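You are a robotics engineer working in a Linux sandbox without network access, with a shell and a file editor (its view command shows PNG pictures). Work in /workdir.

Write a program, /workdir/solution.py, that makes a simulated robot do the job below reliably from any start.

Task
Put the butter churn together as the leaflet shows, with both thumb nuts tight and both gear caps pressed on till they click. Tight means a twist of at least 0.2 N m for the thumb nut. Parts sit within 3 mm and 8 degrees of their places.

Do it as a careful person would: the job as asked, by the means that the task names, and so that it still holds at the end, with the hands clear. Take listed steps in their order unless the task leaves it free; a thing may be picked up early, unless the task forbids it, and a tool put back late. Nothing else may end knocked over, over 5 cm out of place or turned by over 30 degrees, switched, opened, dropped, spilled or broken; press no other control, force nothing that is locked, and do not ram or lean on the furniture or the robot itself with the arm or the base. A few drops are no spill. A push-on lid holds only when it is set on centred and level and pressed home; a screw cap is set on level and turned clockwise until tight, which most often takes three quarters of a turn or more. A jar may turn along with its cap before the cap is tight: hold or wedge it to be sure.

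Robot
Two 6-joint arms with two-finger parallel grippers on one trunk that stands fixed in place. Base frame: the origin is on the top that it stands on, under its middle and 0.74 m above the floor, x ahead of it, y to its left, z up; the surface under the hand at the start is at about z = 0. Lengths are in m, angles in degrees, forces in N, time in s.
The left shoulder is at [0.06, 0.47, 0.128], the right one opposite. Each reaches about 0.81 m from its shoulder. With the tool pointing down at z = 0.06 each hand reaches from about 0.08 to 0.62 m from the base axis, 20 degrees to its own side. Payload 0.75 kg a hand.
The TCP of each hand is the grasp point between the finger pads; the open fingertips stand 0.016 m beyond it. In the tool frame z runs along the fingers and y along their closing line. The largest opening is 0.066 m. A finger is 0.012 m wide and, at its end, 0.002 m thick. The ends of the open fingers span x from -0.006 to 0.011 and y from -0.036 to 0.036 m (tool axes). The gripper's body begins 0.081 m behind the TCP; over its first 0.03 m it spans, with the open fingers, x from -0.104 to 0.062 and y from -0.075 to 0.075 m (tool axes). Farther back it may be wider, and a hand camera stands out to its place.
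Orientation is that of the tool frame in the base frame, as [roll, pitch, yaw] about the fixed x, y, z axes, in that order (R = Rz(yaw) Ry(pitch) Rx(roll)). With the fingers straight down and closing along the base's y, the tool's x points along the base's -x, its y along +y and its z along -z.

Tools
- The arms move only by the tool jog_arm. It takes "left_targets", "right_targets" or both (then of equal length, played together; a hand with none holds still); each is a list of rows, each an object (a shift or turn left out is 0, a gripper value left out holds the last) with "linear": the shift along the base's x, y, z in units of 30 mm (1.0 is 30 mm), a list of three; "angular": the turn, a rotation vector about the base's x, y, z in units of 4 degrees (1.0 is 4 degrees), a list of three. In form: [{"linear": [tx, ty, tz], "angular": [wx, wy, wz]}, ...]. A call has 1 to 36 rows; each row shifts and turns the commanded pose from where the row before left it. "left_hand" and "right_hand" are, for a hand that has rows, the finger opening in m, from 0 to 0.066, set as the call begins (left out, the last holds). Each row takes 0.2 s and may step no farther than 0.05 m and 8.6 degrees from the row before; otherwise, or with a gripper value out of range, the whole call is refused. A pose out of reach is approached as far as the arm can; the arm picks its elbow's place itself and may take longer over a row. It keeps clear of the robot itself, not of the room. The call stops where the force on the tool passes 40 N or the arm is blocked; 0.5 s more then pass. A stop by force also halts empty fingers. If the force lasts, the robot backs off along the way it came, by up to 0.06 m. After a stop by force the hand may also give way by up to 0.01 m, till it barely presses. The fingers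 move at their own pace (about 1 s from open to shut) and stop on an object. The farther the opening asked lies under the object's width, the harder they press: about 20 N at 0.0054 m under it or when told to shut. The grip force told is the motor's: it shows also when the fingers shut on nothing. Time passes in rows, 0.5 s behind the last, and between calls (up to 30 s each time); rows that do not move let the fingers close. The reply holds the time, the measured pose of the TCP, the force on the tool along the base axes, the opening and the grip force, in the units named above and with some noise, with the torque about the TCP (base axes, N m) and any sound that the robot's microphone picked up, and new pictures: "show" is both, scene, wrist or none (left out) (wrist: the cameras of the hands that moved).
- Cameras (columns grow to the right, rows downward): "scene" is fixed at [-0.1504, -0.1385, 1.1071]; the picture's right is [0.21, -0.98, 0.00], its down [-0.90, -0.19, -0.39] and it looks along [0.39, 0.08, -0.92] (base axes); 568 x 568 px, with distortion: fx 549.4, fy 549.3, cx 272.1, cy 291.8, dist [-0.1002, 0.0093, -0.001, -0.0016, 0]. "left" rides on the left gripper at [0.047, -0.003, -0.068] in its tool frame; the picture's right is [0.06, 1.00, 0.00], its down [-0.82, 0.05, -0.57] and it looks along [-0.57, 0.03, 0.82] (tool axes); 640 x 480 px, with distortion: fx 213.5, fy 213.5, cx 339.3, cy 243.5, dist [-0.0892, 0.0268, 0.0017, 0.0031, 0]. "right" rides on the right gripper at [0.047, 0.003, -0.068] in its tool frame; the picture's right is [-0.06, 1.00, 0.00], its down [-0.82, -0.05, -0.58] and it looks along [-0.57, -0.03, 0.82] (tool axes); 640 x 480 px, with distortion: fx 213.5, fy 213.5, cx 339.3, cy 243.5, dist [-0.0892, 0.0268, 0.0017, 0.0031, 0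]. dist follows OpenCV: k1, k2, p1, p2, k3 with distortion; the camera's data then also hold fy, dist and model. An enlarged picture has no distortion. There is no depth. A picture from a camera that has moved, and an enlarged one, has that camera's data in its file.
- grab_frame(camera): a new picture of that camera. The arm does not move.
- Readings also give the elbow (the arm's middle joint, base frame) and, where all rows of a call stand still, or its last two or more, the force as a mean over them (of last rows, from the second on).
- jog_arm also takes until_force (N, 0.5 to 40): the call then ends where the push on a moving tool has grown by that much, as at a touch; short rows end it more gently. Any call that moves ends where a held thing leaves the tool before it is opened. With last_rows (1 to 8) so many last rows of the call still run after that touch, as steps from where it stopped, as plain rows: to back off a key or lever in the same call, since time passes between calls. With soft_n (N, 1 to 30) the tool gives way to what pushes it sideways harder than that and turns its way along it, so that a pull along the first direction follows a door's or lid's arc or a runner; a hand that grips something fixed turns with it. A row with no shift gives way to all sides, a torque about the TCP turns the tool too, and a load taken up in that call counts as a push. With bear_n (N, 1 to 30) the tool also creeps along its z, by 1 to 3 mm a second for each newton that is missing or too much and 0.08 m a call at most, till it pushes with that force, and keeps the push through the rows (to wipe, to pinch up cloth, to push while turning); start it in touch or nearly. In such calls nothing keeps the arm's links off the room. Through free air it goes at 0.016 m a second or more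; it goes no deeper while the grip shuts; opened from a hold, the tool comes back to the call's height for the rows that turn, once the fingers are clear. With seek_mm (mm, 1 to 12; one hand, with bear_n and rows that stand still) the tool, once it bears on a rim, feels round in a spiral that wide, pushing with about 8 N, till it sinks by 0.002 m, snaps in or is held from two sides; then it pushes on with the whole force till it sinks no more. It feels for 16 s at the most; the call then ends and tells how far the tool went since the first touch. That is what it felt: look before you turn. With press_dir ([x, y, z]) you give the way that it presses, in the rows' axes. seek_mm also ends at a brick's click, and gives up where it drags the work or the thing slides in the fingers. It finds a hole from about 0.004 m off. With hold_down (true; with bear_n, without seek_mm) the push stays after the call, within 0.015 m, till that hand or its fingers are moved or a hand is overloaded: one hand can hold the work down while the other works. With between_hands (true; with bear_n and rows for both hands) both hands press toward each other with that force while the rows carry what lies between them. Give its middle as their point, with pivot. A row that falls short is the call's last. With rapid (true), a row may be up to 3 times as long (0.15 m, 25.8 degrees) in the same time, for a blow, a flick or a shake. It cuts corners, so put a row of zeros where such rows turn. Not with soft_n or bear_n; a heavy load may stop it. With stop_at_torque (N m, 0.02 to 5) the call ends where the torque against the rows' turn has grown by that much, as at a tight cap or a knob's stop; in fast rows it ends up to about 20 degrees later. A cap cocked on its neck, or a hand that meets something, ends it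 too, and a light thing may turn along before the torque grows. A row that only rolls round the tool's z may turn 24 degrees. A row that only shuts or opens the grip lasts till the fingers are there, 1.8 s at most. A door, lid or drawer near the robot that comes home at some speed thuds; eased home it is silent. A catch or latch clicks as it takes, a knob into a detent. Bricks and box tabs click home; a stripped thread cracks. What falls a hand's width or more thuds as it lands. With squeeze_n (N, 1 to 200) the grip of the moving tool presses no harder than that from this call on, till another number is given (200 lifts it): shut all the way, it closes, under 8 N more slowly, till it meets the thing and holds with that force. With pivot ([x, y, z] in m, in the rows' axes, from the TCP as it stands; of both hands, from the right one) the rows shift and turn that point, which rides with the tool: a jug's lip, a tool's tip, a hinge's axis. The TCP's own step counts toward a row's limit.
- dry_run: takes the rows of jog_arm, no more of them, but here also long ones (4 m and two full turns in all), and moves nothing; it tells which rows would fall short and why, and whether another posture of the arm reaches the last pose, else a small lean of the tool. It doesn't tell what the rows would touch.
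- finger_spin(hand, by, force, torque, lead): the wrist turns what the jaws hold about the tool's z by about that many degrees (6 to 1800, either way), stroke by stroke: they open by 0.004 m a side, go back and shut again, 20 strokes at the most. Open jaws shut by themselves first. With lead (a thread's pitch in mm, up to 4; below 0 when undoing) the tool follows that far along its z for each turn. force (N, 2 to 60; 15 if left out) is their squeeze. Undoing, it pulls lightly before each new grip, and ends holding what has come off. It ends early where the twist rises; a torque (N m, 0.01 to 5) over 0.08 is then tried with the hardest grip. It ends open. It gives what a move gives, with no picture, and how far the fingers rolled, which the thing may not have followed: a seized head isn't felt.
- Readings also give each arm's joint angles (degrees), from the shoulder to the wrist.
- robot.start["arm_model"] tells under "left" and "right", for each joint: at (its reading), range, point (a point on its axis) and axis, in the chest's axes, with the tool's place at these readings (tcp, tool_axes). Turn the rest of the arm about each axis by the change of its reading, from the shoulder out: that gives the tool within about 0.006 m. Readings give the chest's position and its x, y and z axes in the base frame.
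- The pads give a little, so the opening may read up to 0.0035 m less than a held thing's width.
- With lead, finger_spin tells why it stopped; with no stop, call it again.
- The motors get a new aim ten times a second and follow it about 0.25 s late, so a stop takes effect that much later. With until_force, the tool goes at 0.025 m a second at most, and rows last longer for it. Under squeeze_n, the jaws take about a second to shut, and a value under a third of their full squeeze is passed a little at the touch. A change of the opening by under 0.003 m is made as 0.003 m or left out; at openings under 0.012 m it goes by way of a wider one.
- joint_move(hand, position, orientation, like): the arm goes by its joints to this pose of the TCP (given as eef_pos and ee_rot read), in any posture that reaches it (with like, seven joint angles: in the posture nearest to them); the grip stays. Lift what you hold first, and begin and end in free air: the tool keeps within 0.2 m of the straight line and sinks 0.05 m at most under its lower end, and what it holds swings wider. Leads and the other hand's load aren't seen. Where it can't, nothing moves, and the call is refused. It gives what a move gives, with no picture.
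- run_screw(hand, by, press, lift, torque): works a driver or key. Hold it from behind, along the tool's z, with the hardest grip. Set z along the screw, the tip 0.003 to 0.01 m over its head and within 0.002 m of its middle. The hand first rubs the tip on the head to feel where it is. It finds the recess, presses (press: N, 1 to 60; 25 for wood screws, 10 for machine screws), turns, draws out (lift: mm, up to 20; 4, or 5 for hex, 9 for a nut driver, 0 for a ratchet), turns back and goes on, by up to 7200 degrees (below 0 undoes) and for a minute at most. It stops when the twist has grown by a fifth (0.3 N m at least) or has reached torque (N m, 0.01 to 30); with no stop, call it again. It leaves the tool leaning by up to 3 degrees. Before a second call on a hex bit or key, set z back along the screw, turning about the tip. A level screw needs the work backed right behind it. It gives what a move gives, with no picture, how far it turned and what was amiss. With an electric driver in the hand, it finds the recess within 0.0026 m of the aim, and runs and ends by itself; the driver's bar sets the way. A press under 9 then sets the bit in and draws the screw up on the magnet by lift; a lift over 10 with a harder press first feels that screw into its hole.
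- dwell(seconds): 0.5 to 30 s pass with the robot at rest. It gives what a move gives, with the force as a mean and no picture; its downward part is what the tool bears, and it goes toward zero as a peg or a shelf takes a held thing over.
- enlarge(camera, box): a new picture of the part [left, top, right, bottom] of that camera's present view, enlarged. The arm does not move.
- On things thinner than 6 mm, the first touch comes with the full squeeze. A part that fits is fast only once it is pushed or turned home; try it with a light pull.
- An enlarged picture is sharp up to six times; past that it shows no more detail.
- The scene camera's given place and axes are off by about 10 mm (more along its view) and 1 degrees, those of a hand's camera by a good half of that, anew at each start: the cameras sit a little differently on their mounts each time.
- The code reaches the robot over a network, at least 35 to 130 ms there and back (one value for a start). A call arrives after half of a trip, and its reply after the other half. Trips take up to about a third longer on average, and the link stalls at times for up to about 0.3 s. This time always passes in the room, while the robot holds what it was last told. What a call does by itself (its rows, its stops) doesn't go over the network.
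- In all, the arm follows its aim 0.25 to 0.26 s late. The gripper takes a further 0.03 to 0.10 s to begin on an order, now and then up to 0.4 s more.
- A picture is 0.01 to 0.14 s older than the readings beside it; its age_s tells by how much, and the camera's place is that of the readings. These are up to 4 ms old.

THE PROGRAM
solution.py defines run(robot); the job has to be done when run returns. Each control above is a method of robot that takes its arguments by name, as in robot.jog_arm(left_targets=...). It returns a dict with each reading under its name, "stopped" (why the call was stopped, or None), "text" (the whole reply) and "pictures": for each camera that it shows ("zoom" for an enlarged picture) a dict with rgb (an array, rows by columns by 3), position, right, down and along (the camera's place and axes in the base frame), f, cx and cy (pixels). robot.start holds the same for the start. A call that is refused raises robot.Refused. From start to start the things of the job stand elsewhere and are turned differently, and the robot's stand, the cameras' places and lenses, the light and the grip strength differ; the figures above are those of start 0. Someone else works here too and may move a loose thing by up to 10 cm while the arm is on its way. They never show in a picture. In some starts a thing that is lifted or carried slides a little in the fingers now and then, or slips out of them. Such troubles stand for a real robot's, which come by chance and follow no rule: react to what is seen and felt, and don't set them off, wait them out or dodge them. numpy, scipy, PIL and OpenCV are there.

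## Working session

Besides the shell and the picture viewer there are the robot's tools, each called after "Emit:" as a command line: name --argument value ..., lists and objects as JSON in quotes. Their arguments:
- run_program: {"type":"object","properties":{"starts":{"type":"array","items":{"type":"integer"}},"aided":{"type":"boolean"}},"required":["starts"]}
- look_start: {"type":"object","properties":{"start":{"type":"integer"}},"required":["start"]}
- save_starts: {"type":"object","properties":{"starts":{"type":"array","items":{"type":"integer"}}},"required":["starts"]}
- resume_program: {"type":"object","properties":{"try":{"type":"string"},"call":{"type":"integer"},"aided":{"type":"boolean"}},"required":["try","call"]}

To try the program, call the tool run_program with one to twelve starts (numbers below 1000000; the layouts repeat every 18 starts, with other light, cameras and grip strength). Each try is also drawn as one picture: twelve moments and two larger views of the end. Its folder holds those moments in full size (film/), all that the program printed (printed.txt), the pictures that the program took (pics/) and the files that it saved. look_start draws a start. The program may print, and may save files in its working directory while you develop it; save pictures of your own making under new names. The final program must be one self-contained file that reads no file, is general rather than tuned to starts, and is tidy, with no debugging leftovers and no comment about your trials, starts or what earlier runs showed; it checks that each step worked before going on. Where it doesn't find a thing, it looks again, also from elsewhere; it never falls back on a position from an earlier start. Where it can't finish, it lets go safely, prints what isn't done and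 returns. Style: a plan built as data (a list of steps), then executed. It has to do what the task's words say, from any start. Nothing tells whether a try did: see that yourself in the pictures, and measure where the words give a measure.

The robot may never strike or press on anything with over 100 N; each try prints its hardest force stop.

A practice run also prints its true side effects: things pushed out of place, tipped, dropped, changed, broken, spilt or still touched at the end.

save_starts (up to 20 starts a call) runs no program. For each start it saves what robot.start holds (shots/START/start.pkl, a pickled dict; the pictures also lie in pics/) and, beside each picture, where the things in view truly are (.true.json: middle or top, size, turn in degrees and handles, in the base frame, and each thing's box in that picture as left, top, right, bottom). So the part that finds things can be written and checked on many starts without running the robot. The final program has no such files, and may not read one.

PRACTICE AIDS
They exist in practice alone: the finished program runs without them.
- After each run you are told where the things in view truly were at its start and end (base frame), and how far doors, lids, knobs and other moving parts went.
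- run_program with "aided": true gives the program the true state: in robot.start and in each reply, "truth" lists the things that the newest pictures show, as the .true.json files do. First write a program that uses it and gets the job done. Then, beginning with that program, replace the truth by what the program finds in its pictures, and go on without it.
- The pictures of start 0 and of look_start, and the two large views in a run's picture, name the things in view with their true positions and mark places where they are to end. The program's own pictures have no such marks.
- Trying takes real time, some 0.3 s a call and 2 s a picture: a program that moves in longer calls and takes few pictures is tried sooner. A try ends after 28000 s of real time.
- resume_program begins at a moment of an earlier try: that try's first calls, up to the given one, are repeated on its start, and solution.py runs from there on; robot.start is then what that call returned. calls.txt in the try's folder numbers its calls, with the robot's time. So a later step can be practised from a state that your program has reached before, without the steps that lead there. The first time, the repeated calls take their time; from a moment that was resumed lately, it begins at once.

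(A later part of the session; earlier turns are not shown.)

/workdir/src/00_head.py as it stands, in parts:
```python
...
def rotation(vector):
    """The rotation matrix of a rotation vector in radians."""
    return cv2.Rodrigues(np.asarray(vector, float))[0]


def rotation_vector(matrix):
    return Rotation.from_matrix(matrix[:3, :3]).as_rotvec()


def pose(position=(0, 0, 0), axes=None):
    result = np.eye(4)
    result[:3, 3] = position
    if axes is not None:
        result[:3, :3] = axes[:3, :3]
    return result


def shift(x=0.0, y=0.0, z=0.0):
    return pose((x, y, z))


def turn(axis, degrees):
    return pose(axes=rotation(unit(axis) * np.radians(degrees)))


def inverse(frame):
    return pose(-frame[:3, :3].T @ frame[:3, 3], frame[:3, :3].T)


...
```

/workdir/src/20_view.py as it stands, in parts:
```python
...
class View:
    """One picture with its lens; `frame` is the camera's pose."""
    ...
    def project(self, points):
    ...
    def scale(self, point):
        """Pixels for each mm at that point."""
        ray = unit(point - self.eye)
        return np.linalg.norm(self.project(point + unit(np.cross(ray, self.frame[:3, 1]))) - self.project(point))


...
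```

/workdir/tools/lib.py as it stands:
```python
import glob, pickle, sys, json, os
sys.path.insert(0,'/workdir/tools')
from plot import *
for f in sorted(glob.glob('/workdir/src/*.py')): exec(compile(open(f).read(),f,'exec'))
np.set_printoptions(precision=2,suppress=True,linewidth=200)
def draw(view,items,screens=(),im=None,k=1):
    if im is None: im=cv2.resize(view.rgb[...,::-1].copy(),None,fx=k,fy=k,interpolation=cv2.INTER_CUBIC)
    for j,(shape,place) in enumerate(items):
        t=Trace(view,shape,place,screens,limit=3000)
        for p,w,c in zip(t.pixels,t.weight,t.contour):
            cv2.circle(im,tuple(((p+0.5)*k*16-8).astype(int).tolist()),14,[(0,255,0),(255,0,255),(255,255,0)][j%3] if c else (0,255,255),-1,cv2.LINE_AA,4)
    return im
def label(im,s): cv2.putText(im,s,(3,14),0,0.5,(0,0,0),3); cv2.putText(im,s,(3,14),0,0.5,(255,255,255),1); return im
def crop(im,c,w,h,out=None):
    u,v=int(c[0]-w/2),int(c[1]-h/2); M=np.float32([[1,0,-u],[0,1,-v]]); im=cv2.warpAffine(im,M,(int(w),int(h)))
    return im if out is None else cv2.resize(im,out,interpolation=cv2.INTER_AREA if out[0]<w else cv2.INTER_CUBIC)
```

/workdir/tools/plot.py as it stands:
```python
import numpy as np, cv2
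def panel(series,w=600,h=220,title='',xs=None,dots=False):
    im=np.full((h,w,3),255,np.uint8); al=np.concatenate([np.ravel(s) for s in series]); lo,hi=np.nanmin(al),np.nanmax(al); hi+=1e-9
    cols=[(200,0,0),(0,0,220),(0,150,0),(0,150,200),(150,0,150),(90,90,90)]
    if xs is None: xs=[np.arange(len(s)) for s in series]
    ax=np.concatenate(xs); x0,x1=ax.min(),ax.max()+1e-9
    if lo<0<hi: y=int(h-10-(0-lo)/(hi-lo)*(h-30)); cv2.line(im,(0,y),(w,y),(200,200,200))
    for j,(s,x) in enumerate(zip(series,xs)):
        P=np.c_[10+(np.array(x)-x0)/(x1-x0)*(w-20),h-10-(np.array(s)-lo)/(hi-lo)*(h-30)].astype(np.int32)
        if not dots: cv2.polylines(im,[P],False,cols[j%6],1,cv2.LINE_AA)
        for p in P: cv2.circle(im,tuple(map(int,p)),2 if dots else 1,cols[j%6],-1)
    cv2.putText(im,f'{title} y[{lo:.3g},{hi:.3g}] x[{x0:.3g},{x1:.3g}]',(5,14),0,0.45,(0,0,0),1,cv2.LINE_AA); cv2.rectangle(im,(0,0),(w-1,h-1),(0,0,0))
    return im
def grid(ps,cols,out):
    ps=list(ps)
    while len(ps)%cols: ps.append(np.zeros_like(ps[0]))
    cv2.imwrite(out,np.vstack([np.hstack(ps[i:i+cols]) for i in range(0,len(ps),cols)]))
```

```bash
cd /workdir
cat > src/40_arm.py <<'E'


# ---------------------------------------------------------------- arms

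class Linkage:
    """An arm's geometry. Its six angles, in degrees, are waist, shoulder and elbow, then roll,
    pitch and spin of the wrist; all are zero when the arm points straight ahead."""

    TOOL = pose(axes=np.array([[0, 0, 1.0], [0, 1, 0], [-1, 0, 0]]))

    def __init__(self, model, chest_height):
        points = np.array(model["point"]) * 1000
        tcp = np.array(model["tcp"]) * 1000
        self.shoulder = points[1] + chest_height * Z
        self.upper, self.fore, self.hand = np.linalg.norm(np.diff([*points[[1, 3, 5]], tcp], axis=0), axis=1)
        start = self.angles(pose(tcp + chest_height * Z, np.array(model["tool_axes"]).T))
        real = [0, 1, 3, 4, 5, 6]
        self.limits = np.array(model["range"])[real]
        self.limits[1:3] += (start - np.array(model["at"])[real])[1:3, None]

    def frames(self, angles):
        """The frames of upper arm, forearm and tool."""
        upper = pose(self.shoulder) @ turn(Z, angles[0]) @ turn(Y, angles[1])
        fore = upper @ shift(x=self.upper) @ turn(Y, angles[2]) @ turn(X, angles[3])
        wrist = fore @ shift(x=self.fore) @ turn(Y, angles[4]) @ turn(X, angles[5])
        return upper, fore, wrist @ shift(x=self.hand) @ self.TOOL

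    def tool(self, angles):
        return self.frames(angles)[2]

    def angles(self, tool):
        x, y, z = tool[:3, 3] - self.hand * tool[:3, 2] - self.shoulder
        bend = np.arccos(np.clip((x * x + y * y + z * z - self.upper ** 2 - self.fore ** 2)
                                 / (2 * self.upper * self.fore), -1, 1))
        rise = np.arctan2(z, np.hypot(x, y)) + np.arctan2(self.fore * np.sin(bend), self.upper + self.fore * np.cos(bend))
        waist = np.arctan2(y, x)
        rest = (rotation(waist * Z) @ rotation((bend - rise) * Y)).T @ tool[:3, :3] @ self.TOOL[:3, :3].T
        return np.degrees([waist, -rise, bend, np.arctan2(rest[1, 0], -rest[2, 0]),
                           np.arccos(np.clip(rest[0, 0], -1, 1)), np.arctan2(rest[0, 1], rest[0, 2])])

    def slack(self, angles):
        """How many degrees the arm is from a joint's end, from full stretch and from a straight wrist."""
        return min(np.min(angles - self.limits[:, 0]), np.min(self.limits[:, 1] - angles),
                   (angles[2] - 12) / 2, angles[4] - 12, 100 - abs(angles[3]))


class Arm:
    """One arm with its hand camera. Poses are true ones unless they are called readings or aims."""

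    def __init__(self, robot, name):
        self.robot, self.name = robot, name
        self.linkage = Linkage(robot.start["arm_model"][name], round(1000 * robot.start["chest position"][2]))
        self.offsets = np.zeros(6)
        self.flange = np.eye(4)
        self.lens = View(robot.start["pictures"][name])
        self.note(robot.start)
        self.aim = self.reading
        self.mount = self.told_mount = inverse(self.reading) @ self.lens.frame
        self.jaws = self.opening

    def note(self, reply):
        position, angles, force = (np.array(reply[f"{self.name}_{key}"]) for key in ("eef_pos", "ee_rot", "wrist_force"))
        self.reading = pose(1000 * position, Rotation.from_euler("xyz", angles, degrees=True).as_matrix())
        self.force = force
        self.opening = 1000 * reply[f"{self.name}_opening"]
        self.reply = reply
        return reply

    def true(self, reading):
        return self.linkage.tool(self.linkage.angles(reading) + self.offsets) @ self.flange

    def angles(self, tool):
        """The angles that the motors read when the tool truly is at that pose."""
        return self.linkage.angles(tool @ inverse(self.flange)) - self.offsets

    def told(self, tool):
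        return self.linkage.tool(self.angles(tool))

    @property
    def tool(self):
        return self.true(self.reading)

    def rows(self, aims):
        rows = []
        for aim in aims:
            rows.append({"linear": ((aim[:3, 3] - self.aim[:3, 3]) / 30).tolist(),
                         "angular": (np.degrees(rotation_vector(aim @ self.aim.T @ np.diag([1, 1, 1, 1]) if False else aim[:3, :3] @ self.aim[:3, :3].T)) / 4).tolist()})
            self.aim = aim
        return rows

    def jog(self, aims, jaws=None, **options):
        """Plays the aims, one for each row."""
        if jaws is not None:
            self.jaws = float(np.clip(jaws, 0, 66))
            options[f"{self.name}_hand"] = self.jaws / 1000
        for first in range(0, len(aims), 36):
            self.note(self.robot.jog_arm(**{f"{self.name}_targets": self.rows(aims[first:first + 36])}, **options))
            if self.reply["stopped"]:
                break
        return self.reply

    def picture(self, around=None, radius=0.0):
        """A new picture, if asked enlarged to a ball round that point."""
        if around is None:
            picture = self.robot.grab_frame(camera=self.name)["pictures"][self.name]
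        else:
            self.lens.frame = self.tool @ self.mount
            half = np.clip(radius * self.lens.scale(around), 40, 230) * np.array([4 / 3, 1])
            size = np.array([self.lens.width, self.lens.height])
            middle = np.clip(self.lens.project(around), half, size - half)
            box = np.r_[middle - half, middle + half].round().astype(int).tolist()
            picture = self.robot.enlarge(camera=self.name, box=box)["pictures"]["zoom"]
        view = View(picture)
        view.reading = view.frame @ inverse(self.told_mount)
        return self.posed(view)

    def posed(self, view):
        view.tool = self.true(view.reading)
        view.frame = view.tool @ self.mount
        return view


def between(start, end, step=40.0, degrees=7.0):
    """Poses along the straight way, the end included."""
    way, spin = end[:3, 3] - start[:3, 3], rotation_vector(end[:3, :3] @ start[:3, :3].T)
    count = int(max(np.linalg.norm(way) / step, np.degrees(np.linalg.norm(spin)) / degrees)) + 1
    return [pose(start[:3, 3] + share * way, rotation(share * spin) @ start[:3, :3])
            for share in np.arange(1, count + 1) / count]


def upright(position, azimuth=0.0, lean=0.0):
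    """A tool pose with the fingers down. The camera looks toward the azimuth; a lean tips the
    fingers that way too."""
    return pose(position) @ turn(Z, azimuth) @ turn(Y, 180 - lean)
E
sed -i 's/rotation_vector(aim @ self.aim.T @ np.diag(\[1, 1, 1, 1\]) if False else aim\[:3, :3\] @ self.aim\[:3, :3\].T)/rotation_vector(aim[:3, :3] @ self.aim[:3, :3].T)/' src/40_arm.py
cat > /tmp/t.py <<'E'
exec(open('/workdir/tools/lib.py').read())
class R: pass
for s in (0,5):
  r=R(); r.start=pickle.load(open(f'shots/{s}/start.pkl','rb'))
  for n in ('left','right'):
    a=Arm(r,n); L=a.linkage; q=L.angles(a.reading); print(L.upper,L.fore,L.hand,q,r.start[n+'_joint angles'],np.abs(L.tool(q)-a.reading).max()); print(L.limits.T, a.mount[:3,3])
print(upright([0,0,0],0,20))
q=np.array([10,-50,60,30,70,-120.]); print(L.angles(L.tool(q)))
import time; t=time.time()
for i in range(1000): L.tool(L.angles(a.reading))
print(time.time()-t)
E
python3 /tmp/t.py; ls runs/008_start0; head -c 1500 runs/008_start0/calls.txt
```

```text
305.9207904016985 300.0114164494412 199.74638920391027 [-30.55 -83.01  76.38   0.01  97.8  -30.54] [30.6, -4.2, 0.0, 87.5, 0.0, 97.9, 30.4] 5.684341886080802e-14
[[-175.   -182.79   -9.21 -175.   -105.   -175.  ]
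 [ 175.     -8.79  166.79  175.    126.    175.  ]] [ 46.61  -2.98 -69.23]
305.84890060289575 300.043096904428 199.75329784511698 [ 63.23 -43.19  25.9    0.12 108.59  62.76] [63.2, 35.6, 0.0, 37.0, 0.1, 108.7, 62.7] 3.552713678800501e-14
[[-175.   -182.79   -9.21 -175.   -105.   -175.  ]
 [ 175.     -8.79  166.79  175.    126.    175.  ]] [ 47.1   2.8 -68.1]
305.8631229815062 300.03634779806265 199.7365514872028 [-48.99 -80.67  65.69   0.   106.05 -48.78] [49.0, -1.9, 0.0, 76.9, 0.0, 106.1, 48.8] 5.684341886080802e-14
[[-175.   -182.79   -9.21 -175.   -105.   -175.  ]
 [ 175.     -8.79  166.79  175.    126.    175.  ]] [ 47.24  -3.29 -69.48]
305.9494402675056 299.8709722530675 199.75217145252762 [ 63.01 -36.71   6.23   0.03 121.74  62.52] [63.0, 42.2, 0.0, 17.2, 0.1, 121.9, 62.4] 5.684341886080802e-14
[[-175.   -182.79   -9.19 -175.   -105.   -175.  ]
 [ 175.     -8.79  166.81  175.    126.    175.  ]] [ 47.08   2.51 -67.47]
[[-0.94  0.    0.34  0.  ]
 [ 0.    1.    0.    0.  ]
 [-0.34  0.   -0.94  0.  ]
 [ 0.    0.    0.    1.  ]]
[  10.  -50.   60.   30.   70. -120.]
0.1349632740020752
calls.txt
film
film.png
kin.pkl
pics
printed.txt
solution.py
1 3.4 s jog_arm
2 5.4 s jog_arm
3 5.5 s enlarge
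4 5.6 s enlarge
5 5.7 s enlarge
6 5.8 s enlarge
7 8.2 s jog_arm
8 8.3 s enlarge
9 8.4 s enlarge
10 8.6 s enlarge
11 8.7 s enlarge
12 10.9 s jog_arm
13 11.0 s enlarge
14 11.1 s enlarge
15 11.2 s enlarge
16 11.3 s enlarge
17 13.5 s jog_arm
18 13.6 s enlarge
19 13.7 s enlarge
20 13.8 s enlarge
21 13.9 s enlarge
22 16.3 s jog_arm
23 17.3 s jog_arm
24 18.3 s jog_arm
25 19.4 s jog_arm
26 20.4 s jog_arm
27 21.4 s jog_arm
28 22.4 s jog_arm
29 23.4 s jog_arm
30 24.4 s jog_arm
31 25.4 s jog_arm
32 26.5 s jog_arm
33 27.5 s jog_arm
34 28.5 s jog_arm
35 29.5 s jog_arm
36 30.5 s jog_arm
37 31.5 s jog_arm
38 32.5 s jog_arm
39 33.6 s jog_arm
40 34.6 s jog_arm
41 35.6 s jog_arm
42 36.6 s jog_arm
43 37.6 s jog_arm
44 38.6 s jog_arm
45 39.6 s jog_arm
46 40.6 s jog_arm
47 41.7 s jog_arm
48 42.7 s jog_arm
49 43.7 s jog_arm
50 44.7 s jog_arm
51 45.7 s jog_arm
52 46.7 s jog_arm
53 47.8 s jog_arm
54 48.8 s jog_arm
55 49.8 s jog_arm
56 50.8 s jog_arm
57 51.8 s jog_arm
58 52.8 s jog_arm
59 55.0 s jog_arm
60 57.3 s jog_arm
61 59.5 s jog_arm
62 62.1 s jog_arm
63 64.7 s jog_arm
64 66.9 s jog_arm
65 69.1 s jog_arm
66 71.3 s jog_arm
67 74.0 s jog_arm
68 76.6 s jog_arm
69 78.6 s jog_arm
70 81.2 s jog_arm
71 83.4 s jog_arm
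72 85.6 s jog_arm
73 87.4 s jog_arm
74 89.7 s jog_arm
```

```bash
cd /workdir && cat > tools/build.py <<'E'
import sys,glob
parts=[open(f).read() for f in sorted(glob.glob('/workdir/src/*.py'))]
for f in sys.argv[1:]: parts.append('\n\n'+open(f).read())
open('/workdir/solution.py','w').write(''.join(parts))
compile(''.join(parts),'solution.py','exec'); print('built',sum(p.count('\n') for p in parts),'lines')
E
cat > dev/e1.py <<'E'
import pickle, os
def jmove(a, tool, **k):
    q0=a.linkage.angles(a.aim); q1=a.angles(tool); 
    n=len(between(a.aim,a.linkage.tool(q1),32,6)); n=max(n,int(np.abs(q1-q0).max()/5)+1)
    return a.jog([a.linkage.tool(q0+(q1-q0)*s) for s in np.arange(1,n+1)/n]+[a.linkage.tool(q1)],**k)
def run(robot):
    S=int(os.getcwd().split('start')[-1]); out=[]
    A=[Arm(robot,'left'),Arm(robot,'right')]
    def rec(a,tag,box=None):
        pic=robot.grab_frame(camera=a.name)['pictures'][a.name] if box is None else robot.enlarge(camera=a.name,box=box)['pictures']['zoom']
        out.append(dict(tag=tag,hand=a.name,pic=pic,reading=a.reading,opening=a.opening))
    for a,s in zip(A,(1,-1)):
        jmove(a,upright((300,480*s,260)))
    out.append(dict(tag='scene',hand='scene',pic=robot.grab_frame(camera='scene')['pictures']['scene']))
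    T={}
    for a,s in zip(A,(1,-1)):
        for i,(x,y,az) in enumerate([(300,480,0),(170,330,0),(330,290,45),(350,100,-10),(200,90,-50),(250,260,-80)]):
            r=jmove(a,upright((x,y*s,255),az*s))
            if r['stopped']: print(a.name,i,r['stopped'])
            rec(a,'raw'); rec(a,'zoom',[170,0,490,240])
            if i in (0,3): rec(a,'finger',[170,130,510,385])
        jmove(a,upright((300,480*s,260)))
    log=[]
    if S%18 in (0,1,2,3):
        a=A[1]; rng=np.random.default_rng(S); band=np.array([.3,.65,.5,.2,.2,.2]); L=a.linkage
        if S==0:
            print(robot.dry_run(right_targets=[{'linear':[0,0,-1]}]))
            print(robot.dry_run(right_targets=[{'linear':[-6,0,-7]},{'linear':[20,0,0]}]))
        for rep in range(18):
            base=upright(np.array([300,-100,215])+rng.uniform(-1,1,3)*[30,50,0],rng.uniform(0,60))
            jmove(a,base); goal=pose([*rng.uniform(-15,15,2),-25])@base; qg=L.angles(goal); mode=rep%3; tr=[]
            def note(): tr.append(dict(read=a.reading,aim=a.aim,t=a.reply['clock']))
            if mode==0:
                a.jog(between(a.aim,goal,8)); note()
                for it in range(4):
                    e=qg-L.angles(a.reading); c=L.angles(a.aim); tol=np.array([.05,.06,.08,.1,.1,.3])
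                    a.jog([L.tool(np.where(np.abs(e)>tol,qg+np.sign(e)*band*.8,qg))]); note()
            if mode==1:
                a.jog(between(a.aim,goal,8)+[L.tool(qg+band*k) for k in (2.5,-2.2,1.9,-1.6,1.4,-1.2,1,-.8,.6,0)]); note()
                for it in range(2): a.jog([L.tool(qg+band*k) for k in (1.6,-1.4,1.2,-1,.8,-.6,0)]); note()
            if mode==2:
                a.jog(between(a.aim,goal,8)); note()
                for it in range(4):
                    d=goal[:3,3]-a.reading[:3,3]; a.jog([pose(d)@a.aim]); note()
            log.append(dict(mode=mode,goal=goal,tr=tr))
        if S==0:
            r=robot.joint_move(hand='right',position=[0.3,-0.2,0.22],orientation=[180,0,180]); print(r['text'])
    if S%18 in (4,5):
        l,r=A; jmove(r,upright((300,-130,260),0)); jmove(l,upright((300,190,300),-90,55))
        for az in (0,45,90,135,180):
            jmove(r,upright((300,-130,260),az)); rec(l,'look',[190,90,490,315])
    pickle.dump(dict(out=out,log=log,start=robot.start),open('survey.pkl','wb'))
E
python3 tools/build.py dev/e1.py
```

```text
built 623 lines
```

Emit:
run_program --starts '[0,1,2,3,4,7,14,10,12]' --aided true

```text
start 0: the program ran to its end; ended at 184 s after 144 calls; force stops 0; side effects: none; picture: runs/009_start0/film.png
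truly, at the start (base frame, m): churn stand middle [0.27, 0.002, 0.072], turned -81.0 degrees; dasher shaft middle [0.363, 0.37, 0.081], turned -90.0 degrees; churn paddle middle [0.228, 0.348, 0.023], turned -90.0 degrees; churn paddle middle [0.243, 0.194, 0.023], turned -140.0 degrees; paddle spacer middle [0.148, 0.175, 0.007], turned 23.0 degrees; churn lid middle [0.373, -0.265, 0.031], turned -90.0 degrees; shaft bushing middle [0.149, 0.253, 0.008], turned -172.0 degrees; small gear middle [0.287, -0.478, 0.006], turned -156.0 degrees; crank wheel middle [0.126, -0.208, 0.029], turned 130.0 degrees; gear cap middle [0.405, 0.142, 0.007], turned -63.0 degrees; thumb nut middle [0.107, -0.344, 0.007], turned 23.0 degrees; gear cap middle [0.395, 0.432, 0.007], turned 152.0 degrees; thumb nut middle [0.232, -0.181, 0.019], turned -153.0 degrees; dasher board middle [0.288, 0.285, 0.018], turned -90.0 degrees; churn leaflet middle [0.558, 0.012, 0.133], turned -90.0 degrees; lid board middle [0.308, -0.265, 0.006], turned -90.0 degrees
truly, at the end (base frame, m): churn stand middle [0.27, 0.002, 0.072], turned -81.0 degrees; dasher shaft middle [0.363, 0.37, 0.081], turned -90.0 degrees; churn paddle middle [0.228, 0.348, 0.023], turned -90.0 degrees; churn paddle middle [0.243, 0.194, 0.023], turned -140.0 degrees; paddle spacer middle [0.148, 0.175, 0.007], turned 23.0 degrees; churn lid middle [0.373, -0.265, 0.031], turned -90.0 degrees; shaft bushing middle [0.149, 0.253, 0.008], turned -172.0 degrees; small gear middle [0.287, -0.478, 0.006], turned -156.0 degrees; crank wheel middle [0.126, -0.208, 0.029], turned 130.0 degrees; gear cap middle [0.405, 0.142, 0.007], turned -63.0 degrees; thumb nut middle [0.107, -0.344, 0.007], turned 23.0 degrees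; gear cap middle [0.395, 0.432, 0.007], turned 152.0 degrees; thumb nut middle [0.232, -0.181, 0.019], turned -153.0 degrees; lid board middle [0.308, -0.265, 0.006], turned -90.0 degrees; napkin middle [0.333, 0.66, 0.022], its own corners [[0.331, 0.554, 0.001], [0.273, 0.622, 0.001], [0.399, 0.739, 0.001], [0.357, 0.665, 0.043]], 23% lying open; dasher board middle [0.288, 0.285, 0.018], turned -90.0 degrees
, {'name': 'shaft bushing', 'centre': [0.149, 0.253, 0.008], 'size': [0.025, 0.025, 0.016], 'yaw': -172.0, 'tilt': 0, 'foot_top_z': [0.0, 0.016]}, {'name': 'small gear', 'centre': [0.287, -0.478, 0.006], 'size': [0.034, 0.034, 0.012], 'yaw': -156.0, 'tilt': 0, 'foot_top_z': [0.0, 0.012]}, {'name': 'crank wheel', 'centre': [0.126, -0.208, 0.029], 'size': [0.084, 0.084, 0.046], 'yaw': 130.0, 'tilt': 9, 'foot_top_z': [-0.003, 0.061]}, {'name': 'gear cap', 'centre': [0.405, 0.142, 0.007], 'size': [0.017, 0.017, 0.014], 'yaw': -63.0, 'tilt': 0, 'foot_top_z': [0.0, 0.014]}, {'name': 'thumb nut', 'centre': [0.107, -0.344, 0.007], 'size': [0.027, 0.026, 0.014], 'yaw': 23.0, 'tilt': 0, 'foot_top_z': [0.0, 0.014]}, {'name': 'gear cap', 'centre': [0.395, 0.432, 0.007], 'size': [0.017, 0.017, 0.014], 'yaw': 152.0, 'tilt': 0, 'foot_top_z': [0.0, 0.014]}, {'name': 'thumb nut', 'centre': [0.232, -0.181, 0.019], 'size': [0.027, 0.026, 0.014], 'yaw': -153.0, 'tilt': 0, 'foot_top_z': [0.012, 0.026]}, {'name': 'blue t-shirt', 'centre': [0.288, -0.616, 0.028], 'corners': [[0.197, -0.538, 0.013], [0.273, -0.726, 0.011], [0.405, -0.664, 0.007], [0.293, -0.516, 0.038]], 'top_z': 0.073, 'own_corners': [[0.225, -0.598, 0.002], [0.254, -0.685, 0.002], [0.284, -0.712, 0.001], [0.244, -0.534, 0.001]], 'lies_open': 0.2, 'neck': [0.388, -0.637, 0.002]}, {'name': 'napkin', 'centre': [0.333, 0.66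, 0.022], 'corners': [[0.264, 0.682, 0.061], [0.277, 0.549, 0.007], [0.427, 0.607, 0.013], [0.388, 0.785, 0.01]], 'top_z': 0.068, 'own_corners': [[0.331, 0.554, 0.001], [0.273, 0.622, 0.001], [0.399, 0.739, 0.001], [0.357, 0.665, 0.043]], 'lies_open': 0.23}, {'name': 'dasher board', 'centre': [0.288, 0.285, 0.018], 'size': [0.26, 0.24, 0.036], 'yaw': -90.0, 'tilt': 0, 'foot_top_z': [0.0, 0.036]}], 'pictures': {}}
clock: 183.9
left_eef_pos: [0.2992, 0.48, 0.2621]
left_ee_rot: [-179.6, 0.2, -180.0]
left_wrist_force: [0.0, -0.2, 0.1]
left_wrist_torque: [-0.04, -0.03, -0.05]
left_opening: 0.066
left_grip_force: 0.1
left_joint angles: [-2.7, -22.4, 0.0, 105.9, 0.4, 96.3, -2.8]
left_elbow: [0.0011, 0.4671, 0.428]
right_eef_pos: [0.3, -0.197, 0.2108]
right_ee_rot: [-178.9, -0.9, -179.3]
right_wrist_force: [1.1, 2.8, 0.2]
right_wrist_torque: [0.02, 0.03, 0.09]
right_opening: 0.066
right_grip_force: 0.1
right_joint angles: [48.7, 1.8, 0.0, 91.1, 0.0, 88.5, 47.9]
right_elbow: [0.1059, -0.4181, 0.4261]
chest position: [-0.0001, 0.0002, 0.1279]
chest axes: [[1.0, 0.0, 0.0], [0.0, 1.0, 0.0], [0.0, 0.0, 1.0]]

start 1: the program ran to its end; ended at 177 s after 141 calls; force stops 0; side effects: none; picture: runs/009_start1/film.png
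truly, at the start (base frame, m): churn stand middle [0.325, -0.051, 0.072], turned -86.0 degrees; dasher shaft middle [0.413, 0.32, 0.081], turned -90.0 degrees; churn paddle middle [0.278, 0.298, 0.023], turned -90.0 degrees; churn paddle middle [0.205, 0.177, 0.02], turned 67.0 degrees; paddle spacer middle [0.328, 0.094, 0.012], turned 2.0 degrees; churn lid middle [0.419, -0.336, 0.031], turned -89.0 degrees; shaft bushing middle [0.387, 0.246, 0.02], turned 159.0 degrees; small gear middle [0.451, -0.054, 0.006], turned 40.0 degrees; crank wheel middle [0.219, -0.491, 0.031], turned -148.0 degrees; gear cap middle [0.477, 0.396, 0.007], turned 162.0 degrees; thumb nut middle [0.34, -0.215, 0.019], turned 81.0 degrees; gear cap middle [0.452, 0.269, 0.019], turned 93.0 degrees; thumb nut middle [0.36, -0.484, 0.007], turned 39.0 degrees; dasher board middle [0.338, 0.235, 0.018], turned -90.0 degrees; churn leaflet middle [0.621, -0.059, 0.133], turned -92.0 degrees; lid board middle [0.355, -0.338, 0.006], turned -89.0 degrees
truly, at the end (base frame, m): churn stand middle [0.325, -0.051, 0.072], turned -86.0 degrees; dasher shaft middle [0.413, 0.32, 0.081], turned -90.0 degrees; churn paddle middle [0.278, 0.298, 0.023], turned -90.0 degrees; churn paddle middle [0.205, 0.177, 0.02], turned 67.0 degrees; paddle spacer middle [0.328, 0.094, 0.012], turned 2.0 degrees; churn lid middle [0.419, -0.336, 0.031], turned -89.0 degrees; shaft bushing middle [0.387, 0.246, 0.02], turned 159.0 degrees; small gear middle [0.451, -0.054, 0.006], turned 40.0 degrees; crank wheel middle [0.219, -0.491, 0.031], turned -148.0 degrees; gear cap middle [0.477, 0.396, 0.007], turned 162.0 degrees; thumb nut middle [0.34, -0.215, 0.019], turned 81.0 degrees; gear cap middle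 [0.452, 0.269, 0.019], turned 93.0 degrees; thumb nut middle [0.36, -0.484, 0.007], turned 39.0 degrees; napkin middle [0.383, 0.61, 0.022], its own corners [[0.381, 0.504, 0.001], [0.323, 0.572, 0.001], [0.449, 0.689, 0.001], [0.407, 0.615, 0.043]], 23% lying open; lid board middle [0.355, -0.338, 0.006], turned -89.0 degrees; churn leaflet middle [0.621, -0.059, 0.133], turned -92.0 degrees

start 2: the program ran to its end; ended at 173 s after 141 calls; force stops 0; side effects: none; picture: runs/009_start2/film.png
truly, at the start (base frame, m): churn stand middle [0.325, -0.052, 0.072], turned -80.0 degrees; dasher shaft middle [0.388, 0.329, 0.081], turned -86.0 degrees; churn paddle middle [0.255, 0.298, 0.023], turned -86.0 degrees; churn paddle middle [0.223, 0.167, 0.023], turned 169.0 degrees; paddle spacer middle [0.34, 0.283, 0.019], turned -43.0 degrees; churn lid middle [0.423, -0.315, 0.031], turned -90.0 degrees; shaft bushing middle [0.369, 0.193, 0.02], turned 130.0 degrees; small gear middle [0.234, -0.5, 0.006], turned -171.0 degrees; crank wheel middle [0.242, -0.251, 0.035], turned -112.0 degrees; gear cap middle [0.429, 0.148, 0.019], turned 97.0 degrees; thumb nut middle [0.166, -0.151, 0.007], turned 124.0 degrees; gear cap middle [0.472, 0.355, 0.008], turned -92.0 degrees; thumb nut middle [0.207, -0.435, 0.01], turned -135.0 degrees; dasher board middle [0.319, 0.24, 0.018], turned -86.0 degrees; lid board middle [0.358, -0.315, 0.006], turned -90.0 degrees; churn leaflet middle [0.626, -0.017, 0.133], turned -91.0 degrees
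truly, at the end (base frame, m): churn stand middle [0.325, -0.052, 0.072], turned -80.0 degrees; dasher shaft middle [0.388, 0.329, 0.081], turned -86.0 degrees; churn paddle middle [0.255, 0.298, 0.023], turned -86.0 degrees; churn paddle middle [0.223, 0.167, 0.023], turned 169.0 degrees; paddle spacer middle [0.34, 0.283, 0.019], turned -43.0 degrees; churn lid middle [0.423, -0.315, 0.031], turned -90.0 degrees; shaft bushing middle [0.369, 0.193, 0.02], turned 130.0 degrees; small gear middle [0.234, -0.5, 0.006], turned -171.0 degrees; crank wheel middle [0.242, -0.251, 0.035], turned -112.0 degrees; gear cap middle [0.429, 0.148, 0.019], turned 97.0 degrees; thumb nut middle [0.166, -0.151, 0.007], turned 124.0 degrees; gear cap middle [0.472, 0.355, 0.008], turned -92.0 degrees; thumb nut middle [0.207, -0.435, 0.01], turned -135.0 degrees; lid board middle [0.358, -0.315, 0.006], turned -90.0 degrees; napkin middle [0.383, 0.61, 0.022], its own corners [[0.381, 0.504, 0.001], [0.323, 0.572, 0.001], [0.449, 0.689, 0.001], [0.407, 0.615, 0.043]], 23% lying open; dasher board middle [0.319, 0.24, 0.018], turned -86.0 degrees

start 3: the program ran to its end; ended at 181 s after 141 calls; force stops 0; side effects: none; picture: runs/009_start3/film.png
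truly, at the start (base frame, m): churn stand middle [0.332, -0.002, 0.072], turned -94.0 degrees; dasher shaft middle [0.407, 0.367, 0.081], turned -93.0 degrees; churn paddle middle [0.271, 0.351, 0.023], turned -93.0 degrees; churn paddle middle [0.197, 0.21, 0.022], turned 96.0 degrees; paddle spacer middle [0.321, 0.241, 0.019], turned 100.0 degrees; churn lid middle [0.425, -0.364, 0.031], turned 111.0 degrees; shaft bushing middle [0.364, 0.194, 0.02], turned -93.0 degrees; small gear middle [0.252, -0.287, 0.018], turned 141.0 degrees; crank wheel middle [0.147, -0.244, 0.029], turned -115.0 degrees; gear cap middle [0.459, 0.338, 0.007], turned 91.0 degrees; thumb nut middle [0.256, -0.221, 0.019], turned -105.0 degrees; gear cap middle [0.376, 0.459, 0.008], turned 171.0 degrees; thumb nut middle [0.301, -0.431, 0.01], turned -166.0 degrees; dasher board middle [0.328, 0.285, 0.018], turned -93.0 degrees; churn leaflet middle [0.605, 0.016, 0.133], turned -88.0 degrees; lid board middle [0.333, -0.286, 0.006], turned -84.0 degrees
truly, at the end (base frame, m): churn stand middle [0.332, -0.002, 0.072], turned -94.0 degrees; dasher shaft middle [0.407, 0.367, 0.081], turned -93.0 degrees; churn paddle middle [0.271, 0.351, 0.023], turned -93.0 degrees; churn paddle middle [0.197, 0.21, 0.022], turned 96.0 degrees; paddle spacer middle [0.321, 0.241, 0.019], turned 100.0 degrees; churn lid middle [0.425, -0.364, 0.031], turned 111.0 degrees; shaft bushing middle [0.364, 0.194, 0.02], turned -93.0 degrees; small gear middle [0.252, -0.287, 0.018], turned 141.0 degrees; crank wheel middle [0.147, -0.244, 0.029], turned -115.0 degrees; gear cap middle [0.459, 0.338, 0.007], turned 91.0 degrees; thumb nut middle [0.256, -0.221, 0.019], turned -105.0 degrees;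 gear cap middle [0.376, 0.459, 0.008], turned 171.0 degrees; thumb nut middle [0.301, -0.431, 0.01], turned -166.0 degrees; lid board middle [0.333, -0.286, 0.006], turned -84.0 degrees; napkin middle [0.383, 0.66, 0.022], its own corners [[0.382, 0.554, 0.001], [0.323, 0.622, 0.001], [0.45, 0.739, 0.001], [0.407, 0.665, 0.043]], 23% lying open; dasher board middle [0.328, 0.285, 0.018], turned -93.0 degrees

start 4: the program ran to its end; ended at 64 s after 57 calls; force stops 0; side effects: none; picture: runs/009_start4/film.png
truly, at the start (base frame, m): churn stand middle [0.318, -0.14, 0.072], turned -90.0 degrees; dasher shaft middle [0.401, 0.234, 0.081], turned -85.0 degrees; churn paddle middle [0.269, 0.199, 0.023], turned -85.0 degrees; churn paddle middle [0.17, 0.056, 0.011], turned 62.0 degrees; paddle spacer middle [0.2, -0.037, 0.007], turned 8.0 degrees; churn lid middle [0.423, -0.415, 0.031], turned -90.0 degrees; shaft bushing middle [0.348, 0.245, 0.02], turned 37.0 degrees; small gear middle [0.385, -0.574, 0.006], turned 126.0 degrees; crank wheel middle [0.275, -0.306, 0.035], turned -96.0 degrees; gear cap middle [0.403, 0.187, 0.019], turned -126.0 degrees; thumb nut middle [0.209, -0.487, 0.012], turned 111.0 degrees; gear cap middle [0.448, -0.059, 0.007], turned -178.0 degrees; thumb nut middle [0.318, -0.407, 0.019], turned -49.0 degrees; dasher board middle [0.335, 0.142, 0.018], turned -85.0 degrees; churn leaflet middle [0.626, -0.165, 0.133], turned -90.0 degrees; lid board middle [0.358, -0.415, 0.006], turned -90.0 degrees
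truly, at the end (base frame, m): churn stand middle [0.318, -0.14, 0.072], turned -90.0 degrees; dasher shaft middle [0.401, 0.234, 0.081], turned -85.0 degrees; churn paddle middle [0.269, 0.199, 0.023], turned -85.0 degrees; churn paddle middle [0.17, 0.056, 0.011], turned 62.0 degrees; paddle spacer middle [0.2, -0.037, 0.007], turned 8.0 degrees; churn lid middle [0.423, -0.415, 0.031], turned -90.0 degrees; shaft bushing middle [0.348, 0.245, 0.02], turned 37.0 degrees; small gear middle [0.385, -0.574, 0.006], turned 126.0 degrees; crank wheel middle [0.275, -0.306, 0.035], turned -96.0 degrees; gear cap middle [0.403, 0.187, 0.019], turned -126.0 degrees; thumb nut middle [0.209, -0.487, 0.012], turned 111.0 degrees; gear cap middle [0.448, -0.059, 0.007], turned -178.0 degrees; thumb nut middle [0.318, -0.407, 0.019], turned -49.0 degrees; dasher board middle [0.335, 0.142, 0.018], turned -85.0 degrees; churn leaflet middle [0.626, -0.165, 0.133], turned -90.0 degrees; lid board middle [0.358, -0.415, 0.006], turned -90.0 degrees

start 7: the program ran to its end; ended at 44 s after 45 calls; force stops 0; side effects: none; picture: runs/009_start7/film.png
truly, at the start (base frame, m): churn stand middle [0.313, -0.148, 0.072], turned -91.0 degrees; dasher shaft middle [0.413, 0.22, 0.081], turned -90.0 degrees; churn paddle middle [0.278, 0.198, 0.023], turned -90.0 degrees; churn paddle middle [0.338, 0.041, 0.023], turned 177.0 degrees; paddle spacer middle [0.187, 0.193, 0.007], turned 43.0 degrees; churn lid middle [0.457, -0.492, 0.031], turned -115.0 degrees; shaft bushing middle [0.372, 0.179, 0.02], turned -21.0 degrees; small gear middle [0.195, -0.597, 0.006], turned -81.0 degrees; crank wheel middle [0.281, -0.429, 0.035], turned -17.0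 degrees; gear cap middle [0.483, -0.071, 0.007], turned 122.0 degrees; thumb nut middle [0.315, -0.277, 0.013], turned -127.0 degrees; gear cap middle [0.482, -0.035, 0.007], turned 163.0 degrees; thumb nut middle [0.186, -0.318, 0.007], turned 76.0 degrees; dasher board middle [0.338, 0.135, 0.018], turned -90.0 degrees; churn leaflet middle [0.618, -0.135, 0.133], turned -90.0 degrees; lid board middle [0.358, -0.415, 0.006], turned -90.0 degrees
truly, at the end (base frame, m): churn stand middle [0.313, -0.148, 0.072], turned -91.0 degrees; dasher shaft middle [0.413, 0.22, 0.081], turned -90.0 degrees; churn paddle middle [0.278, 0.198, 0.023], turned -90.0 degrees; churn paddle middle [0.338, 0.041, 0.023], turned 177.0 degrees; paddle spacer middle [0.187, 0.193, 0.007], turned 43.0 degrees; churn lid middle [0.457, -0.492, 0.031], turned -115.0 degrees; shaft bushing middle [0.372, 0.179, 0.02], turned -21.0 degrees; small gear middle [0.195, -0.597, 0.006], turned -81.0 degrees; crank wheel middle [0.281, -0.429, 0.035], turned -17.0 degrees; gear cap middle [0.483, -0.071, 0.007], turned 122.0 degrees; thumb nut middle [0.315, -0.277, 0.013], turned -127.0 degrees; gear cap middle [0.482, -0.035, 0.007], turned 163.0 degrees; thumb nut middle [0.186, -0.318, 0.007], turned 76.0 degrees; napkin middle [0.383, 0.51, 0.022], its own corners [[0.382, 0.404, 0.001], [0.323, 0.472, 0.001], [0.449, 0.589, 0.001], [0.407, 0.515, 0.043]], 23% lying open; lid board middle [0.358, -0.415, 0.006], turned -90.0 degrees; blue t-shirt middle [0.338, -0.766, 0.028], its own corners (two of the hem, then the upper outer ends) [[0.275, -0.748, 0.002], [0.304, -0.835, 0.002], [0.334, -0.862, 0.001], [0.294, -0.684, 0.001]], the middle of its top edge [0.438, -0.787, 0.002], 20%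 lying open

start 14: the program ran to its end; ended at 45 s after 45 calls; force stops 0; side effects: none; picture: runs/009_start14/film.png
truly, at the start (base frame, m): churn stand middle [0.318, -0.24, 0.072], turned -90.0 degrees; dasher shaft middle [0.394, 0.112, 0.081], turned -88.0 degrees; churn paddle middle [0.26, 0.086, 0.023], turned -88.0 degrees; churn paddle middle [0.21, -0.048, 0.023], turned 97.0 degrees; paddle spacer middle [0.211, -0.183, 0.007], turned -24.0 degrees; churn lid middle [0.423, -0.515, 0.031], turned -90.0 degrees; shaft bushing middle [0.368, -0.021, 0.02], turned 169.0 degrees; small gear middle [0.426, -0.376, 0.014], turned -51.0 degrees; crank wheel middle [0.156, -0.624, 0.023], turned 61.0 degrees; gear cap middle [0.49, 0.038, 0.007], turned 97.0 degrees; thumb nut middle [0.257, -0.545, 0.019], turned 160.0 degrees; gear cap middle [0.43, -0.139, 0.007], turned 170.0 degrees; thumb nut middle [0.192, -0.349, 0.007], turned -104.0 degrees; napkin middle [0.383, 0.41, 0.022], its own corners [[0.382, 0.304, 0.001], [0.323, 0.372, 0.001], [0.45, 0.489, 0.001], [0.407, 0.415, 0.043]], 23% lying open; lid board middle [0.358, -0.515, 0.006], turned -90.0 degrees; churn leaflet middle [0.603, -0.24, 0.133], turned -90.0 degrees
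truly, at the end (base frame, m): churn stand middle [0.318, -0.24, 0.072], turned -90.0 degrees; dasher shaft middle [0.394, 0.112, 0.081], turned -88.0 degrees; churn paddle middle [0.26, 0.086, 0.023], turned -88.0 degrees; churn paddle middle [0.21, -0.048, 0.023], turned 97.0 degrees; paddle spacer middle [0.211, -0.183, 0.007], turned -24.0 degrees; churn lid middle [0.423, -0.515, 0.031], turned -90.0 degrees; shaft bushing middle [0.368, -0.021, 0.02], turned 169.0 degrees; small gear middle [0.426, -0.376, 0.014], turned -51.0 degrees; crank wheel middle [0.156, -0.624, 0.023], turned 61.0 degrees; gear cap middle [0.49, 0.038, 0.007], turned 97.0 degrees; thumb nut middle [0.257, -0.545, 0.019], turned 160.0 degrees; gear cap middle [0.43, -0.139, 0.007], turned 170.0 degrees; thumb nut middle [0.192, -0.349, 0.007], turned -104.0 degrees; lid board middle [0.358, -0.515, 0.006], turned -90.0 degrees; napkin middle [0.383, 0.41, 0.022], its own corners [[0.382, 0.304, 0.001], [0.323, 0.372, 0.001], [0.45, 0.489, 0.001], [0.407, 0.415, 0.043]], 23% lying open; churn leaflet middle [0.603, -0.24, 0.133], turned -90.0 degrees

start 10: the program ran to its end; ended at 46 s after 45 calls; force stops 0; side effects: none; picture: runs/009_start10/film.png
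truly, at the start (base frame, m): churn stand middle [0.313, -0.045, 0.072], turned -92.0 degrees; dasher shaft middle [0.413, 0.319, 0.081], turned -91.0 degrees; churn paddle middle [0.278, 0.299, 0.023], turned -91.0 degrees; churn paddle middle [0.231, 0.168, 0.023], turned 49.0 degrees; paddle spacer middle [0.349, 0.164, 0.019], turned 140.0 degrees; churn lid middle [0.453, -0.377, 0.031], turned -169.0 degrees; shaft bushing middle [0.204, 0.057, 0.008], turned -7.0 degrees; small gear middle [0.092, -0.224, 0.006], turned -77.0 degrees; crank wheel middle [0.284, -0.423, 0.035], turned 172.0 degrees; gear cap middle [0.473, -0.002, 0.007], turned -66.0 degrees; thumb nut middle [0.439, -0.226, 0.019], turned 158.0 degrees; gear cap middle [0.205, 0.365, 0.007], turned -159.0 degrees; thumb nut middle [0.164, -0.259, 0.007], turned -17.0 degrees; dasher board middle [0.337, 0.235, 0.018], turned -91.0 degrees; lid board middle [0.358, -0.315, 0.006], turned -90.0 degrees; churn leaflet middle [0.632, -0.035, 0.133], turned -89.0 degrees
truly, at the end (base frame, m): churn stand middle [0.313, -0.045, 0.072], turned -92.0 degrees; dasher shaft middle [0.413, 0.319, 0.081], turned -91.0 degrees; churn paddle middle [0.278, 0.299, 0.023], turned -91.0 degrees; churn paddle middle [0.231, 0.168, 0.023], turned 49.0 degrees; paddle spacer middle [0.349, 0.164, 0.019], turned 140.0 degrees; churn lid middle [0.453, -0.377, 0.031], turned -169.0 degrees; shaft bushing middle [0.204, 0.057, 0.008], turned -7.0 degrees; small gear middle [0.092, -0.224, 0.006], turned -77.0 degrees; crank wheel middle [0.284, -0.423, 0.035], turned 172.0 degrees; gear cap middle [0.473, -0.002, 0.007], turned -66.0 degrees; thumb nut middle [0.439, -0.226, 0.019], turned 158.0 degrees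; gear cap middle [0.205, 0.365, 0.007], turned -159.0 degrees; thumb nut middle [0.164, -0.259, 0.007], turned -17.0 degrees; napkin middle [0.383, 0.61, 0.022], its own corners [[0.382, 0.504, 0.001], [0.323, 0.572, 0.001], [0.45, 0.689, 0.001], [0.407, 0.615, 0.043]], 23% lying open; blue t-shirt middle [0.338, -0.666, 0.028], its own corners (two of the hem, then the upper outer ends) [[0.275, -0.648, 0.002], [0.304, -0.735, 0.002], [0.334, -0.762, 0.001], [0.294, -0.584, 0.001]], the middle of its top edge [0.438, -0.687, 0.002], 20% lying open; lid board middle [0.358, -0.315, 0.006], turned -90.0 degrees

start 12: the program ran to its end; ended at 44 s after 45 calls; force stops 0; side effects: none; picture: runs/009_start12/film.png
truly, at the start (base frame, m): churn stand middle [0.268, 0.01, 0.072], turned -90.0 degrees; dasher shaft middle [0.347, 0.372, 0.081], turned -84.0 degrees; churn paddle middle [0.215, 0.338, 0.023], turned -84.0 degrees; churn paddle middle [0.308, 0.204, 0.023], turned -148.0 degrees; paddle spacer middle [0.113, 0.211, 0.007], turned -170.0 degrees; churn lid middle [0.354, -0.211, 0.031], turned 92.0 degrees; shaft bushing middle [0.16, 0.095, 0.008], turned -112.0 degrees; small gear middle [0.327, -0.472, 0.006], turned 38.0 degrees; crank wheel middle [0.11, -0.162, 0.023], turned 125.0 degrees; gear cap middle [0.378, 0.303, 0.019], turned 143.0 degrees; thumb nut middle [0.228, -0.384, 0.019], turned 91.0 degrees; gear cap middle [0.376, 0.055, 0.007], turned -112.0 degrees; thumb nut middle [0.255, -0.315, 0.019], turned 108.0 degrees; dasher board middle [0.281, 0.281, 0.018], turned -84.0 degrees; lid board middle [0.298, -0.256, 0.006], turned -87.0 degrees; churn leaflet middle [0.568, 0.002, 0.133], turned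 -91.0 degrees
truly, at the end (base frame, m): churn stand middle [0.268, 0.01, 0.072], turned -90.0 degrees; dasher shaft middle [0.347, 0.372, 0.081], turned -84.0 degrees; churn paddle middle [0.215, 0.338, 0.023], turned -84.0 degrees; churn paddle middle [0.308, 0.204, 0.023], turned -148.0 degrees; paddle spacer middle [0.113, 0.211, 0.007], turned -170.0 degrees; churn lid middle [0.354, -0.211, 0.031], turned 92.0 degrees; shaft bushing middle [0.16, 0.095, 0.008], turned -112.0 degrees; small gear middle [0.327, -0.472, 0.006], turned 38.0 degrees; crank wheel middle [0.11, -0.162, 0.023], turned 125.0 degrees; gear cap middle [0.378, 0.303, 0.019], turned 143.0 degrees; thumb nut middle [0.228, -0.384, 0.019], turned 91.0 degrees; gear cap middle [0.376, 0.055, 0.007], turned -112.0 degrees; thumb nut middle [0.255, -0.315, 0.019], turned 108.0 degrees; blue t-shirt middle [0.288, -0.616, 0.028], its own corners (two of the hem, then the upper outer ends) [[0.225, -0.598, 0.002], [0.254, -0.685, 0.002], [0.284, -0.712, 0.001], [0.244, -0.534, 0.001]], the middle of its top edge [0.388, -0.637, 0.002], 20% lying open; napkin middle [0.333, 0.66, 0.022], its own corners [[0.332, 0.554, 0.001], [0.273, 0.622, 0.001], [0.4, 0.739, 0.001], [0.357, 0.665, 0.043]], 23% lying open; dasher board middle [0.281, 0.281, 0.018], turned -84.0 degrees
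```

```bash
cd /workdir; head -c 1500 runs/009_start0/printed.txt | cut -c1-700; echo; grep -o "^{'stopped[^\[]*" runs/009_start0/printed.txt | cut -c1-600;  cat > /tmp/t.py <<'E'
exec(open('/workdir/tools/lib.py').read())
E={0:[],1:[],2:[]}
for s in range(4):
    D=pickle.load(open(f'runs/009_start{s}/survey.pkl','rb'))
    for l in D['log']: E[l['mode']].append([t['read'][:3,3]-l['goal'][:3,3] for t in l['tr']])
for m,e in E.items():
    e=np.array(e); print(m,'lat rms',np.sqrt((e[...,:2]**2).sum(-1).mean(0)),'max',np.linalg.norm(e[...,:2],axis=-1).max(0),'z rms',np.sqrt((e[...,2]**2).mean(0)), 'zmean',e[...,2].mean(0))
D=pickle.load(open(f'runs/009_start4/survey.pkl','rb'))
grid([d['pic']['rgb'][...,::-1] for d in D['out'] if d['tag']=='look'],3,'/tmp/p.png')
E
python3 /tmp/t.py
```

```text
{'stopped': None, 'text': 'every row is in reach', 'every row is in reach': '', 'truth': [{'name': 'churn stand', 'centre': [0.27, 0.002, 0.072], 'size': [0.2, 0.14, 0.144], 'yaw': -81.0, 'tilt': 0, 'foot_top_z': [0.0, 0.144]}, {'name': 'dasher shaft', 'centre': [0.363, 0.37, 0.081], 'size': [0.021, 0.021, 0.13], 'yaw': -90.0, 'tilt': 0, 'foot_top_z': [0.016, 0.146]}, {'name': 'churn paddle', 'centre': [0.228, 0.348, 0.023], 'size': [0.092, 0.092, 0.022], 'yaw': -90.0, 'tilt': 0, 'foot_top_z': [0.012, 0.034]}, {'name': 'churn paddle', 'centre': [0.243, 0.194, 0.023], 'size': [0.092, 0.092, 0.022], 'yaw': -140.0, 'tilt': 0, 'foot_top_z': [0.012, 0.034]}, {'name': 'paddle spacer', 'centre': [0

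{'stopped': None, 'text': 'every row is in reach', 'every row is in reach': '', 'truth': 
{'stopped': None, 'text': "right hand would fall short: row 1, 2 (row 1: the arm would meet the robot's body; short by 0.058 m and 0.0 degrees; no clear posture reaches the last pose from here)", 'right hand would fall short': "row 1, 2 (row 1: the arm would meet the robot's body; short by 0.058 m and 0.0 degrees; no clear posture reaches the last pose from here)", 'truth': 
0 lat rms [2.98 2.04 2.08 2.18 2.03] max [5.62 4.03 4.01 3.91 3.8 ] z rms [5.54 2.65 2.13 1.91 1.76] zmean [3.05 0.7  0.29 0.22 0.46]
1 lat rms [2.59 2.01 2.16] max [4.16 3.36 3.67] z rms [2.23 2.14 2.35] zmean [-0.04 -0.27 -0.5 ]
2 lat rms [2.54 0.87 1.13 1.13 1.27] max [3.8  1.53 2.44 2.38 2.51] z rms [5.69 1.34 1.45 2.15 2.15] zmean [ 3.28 -0.27 -0.98 -0.36  0.53]
```

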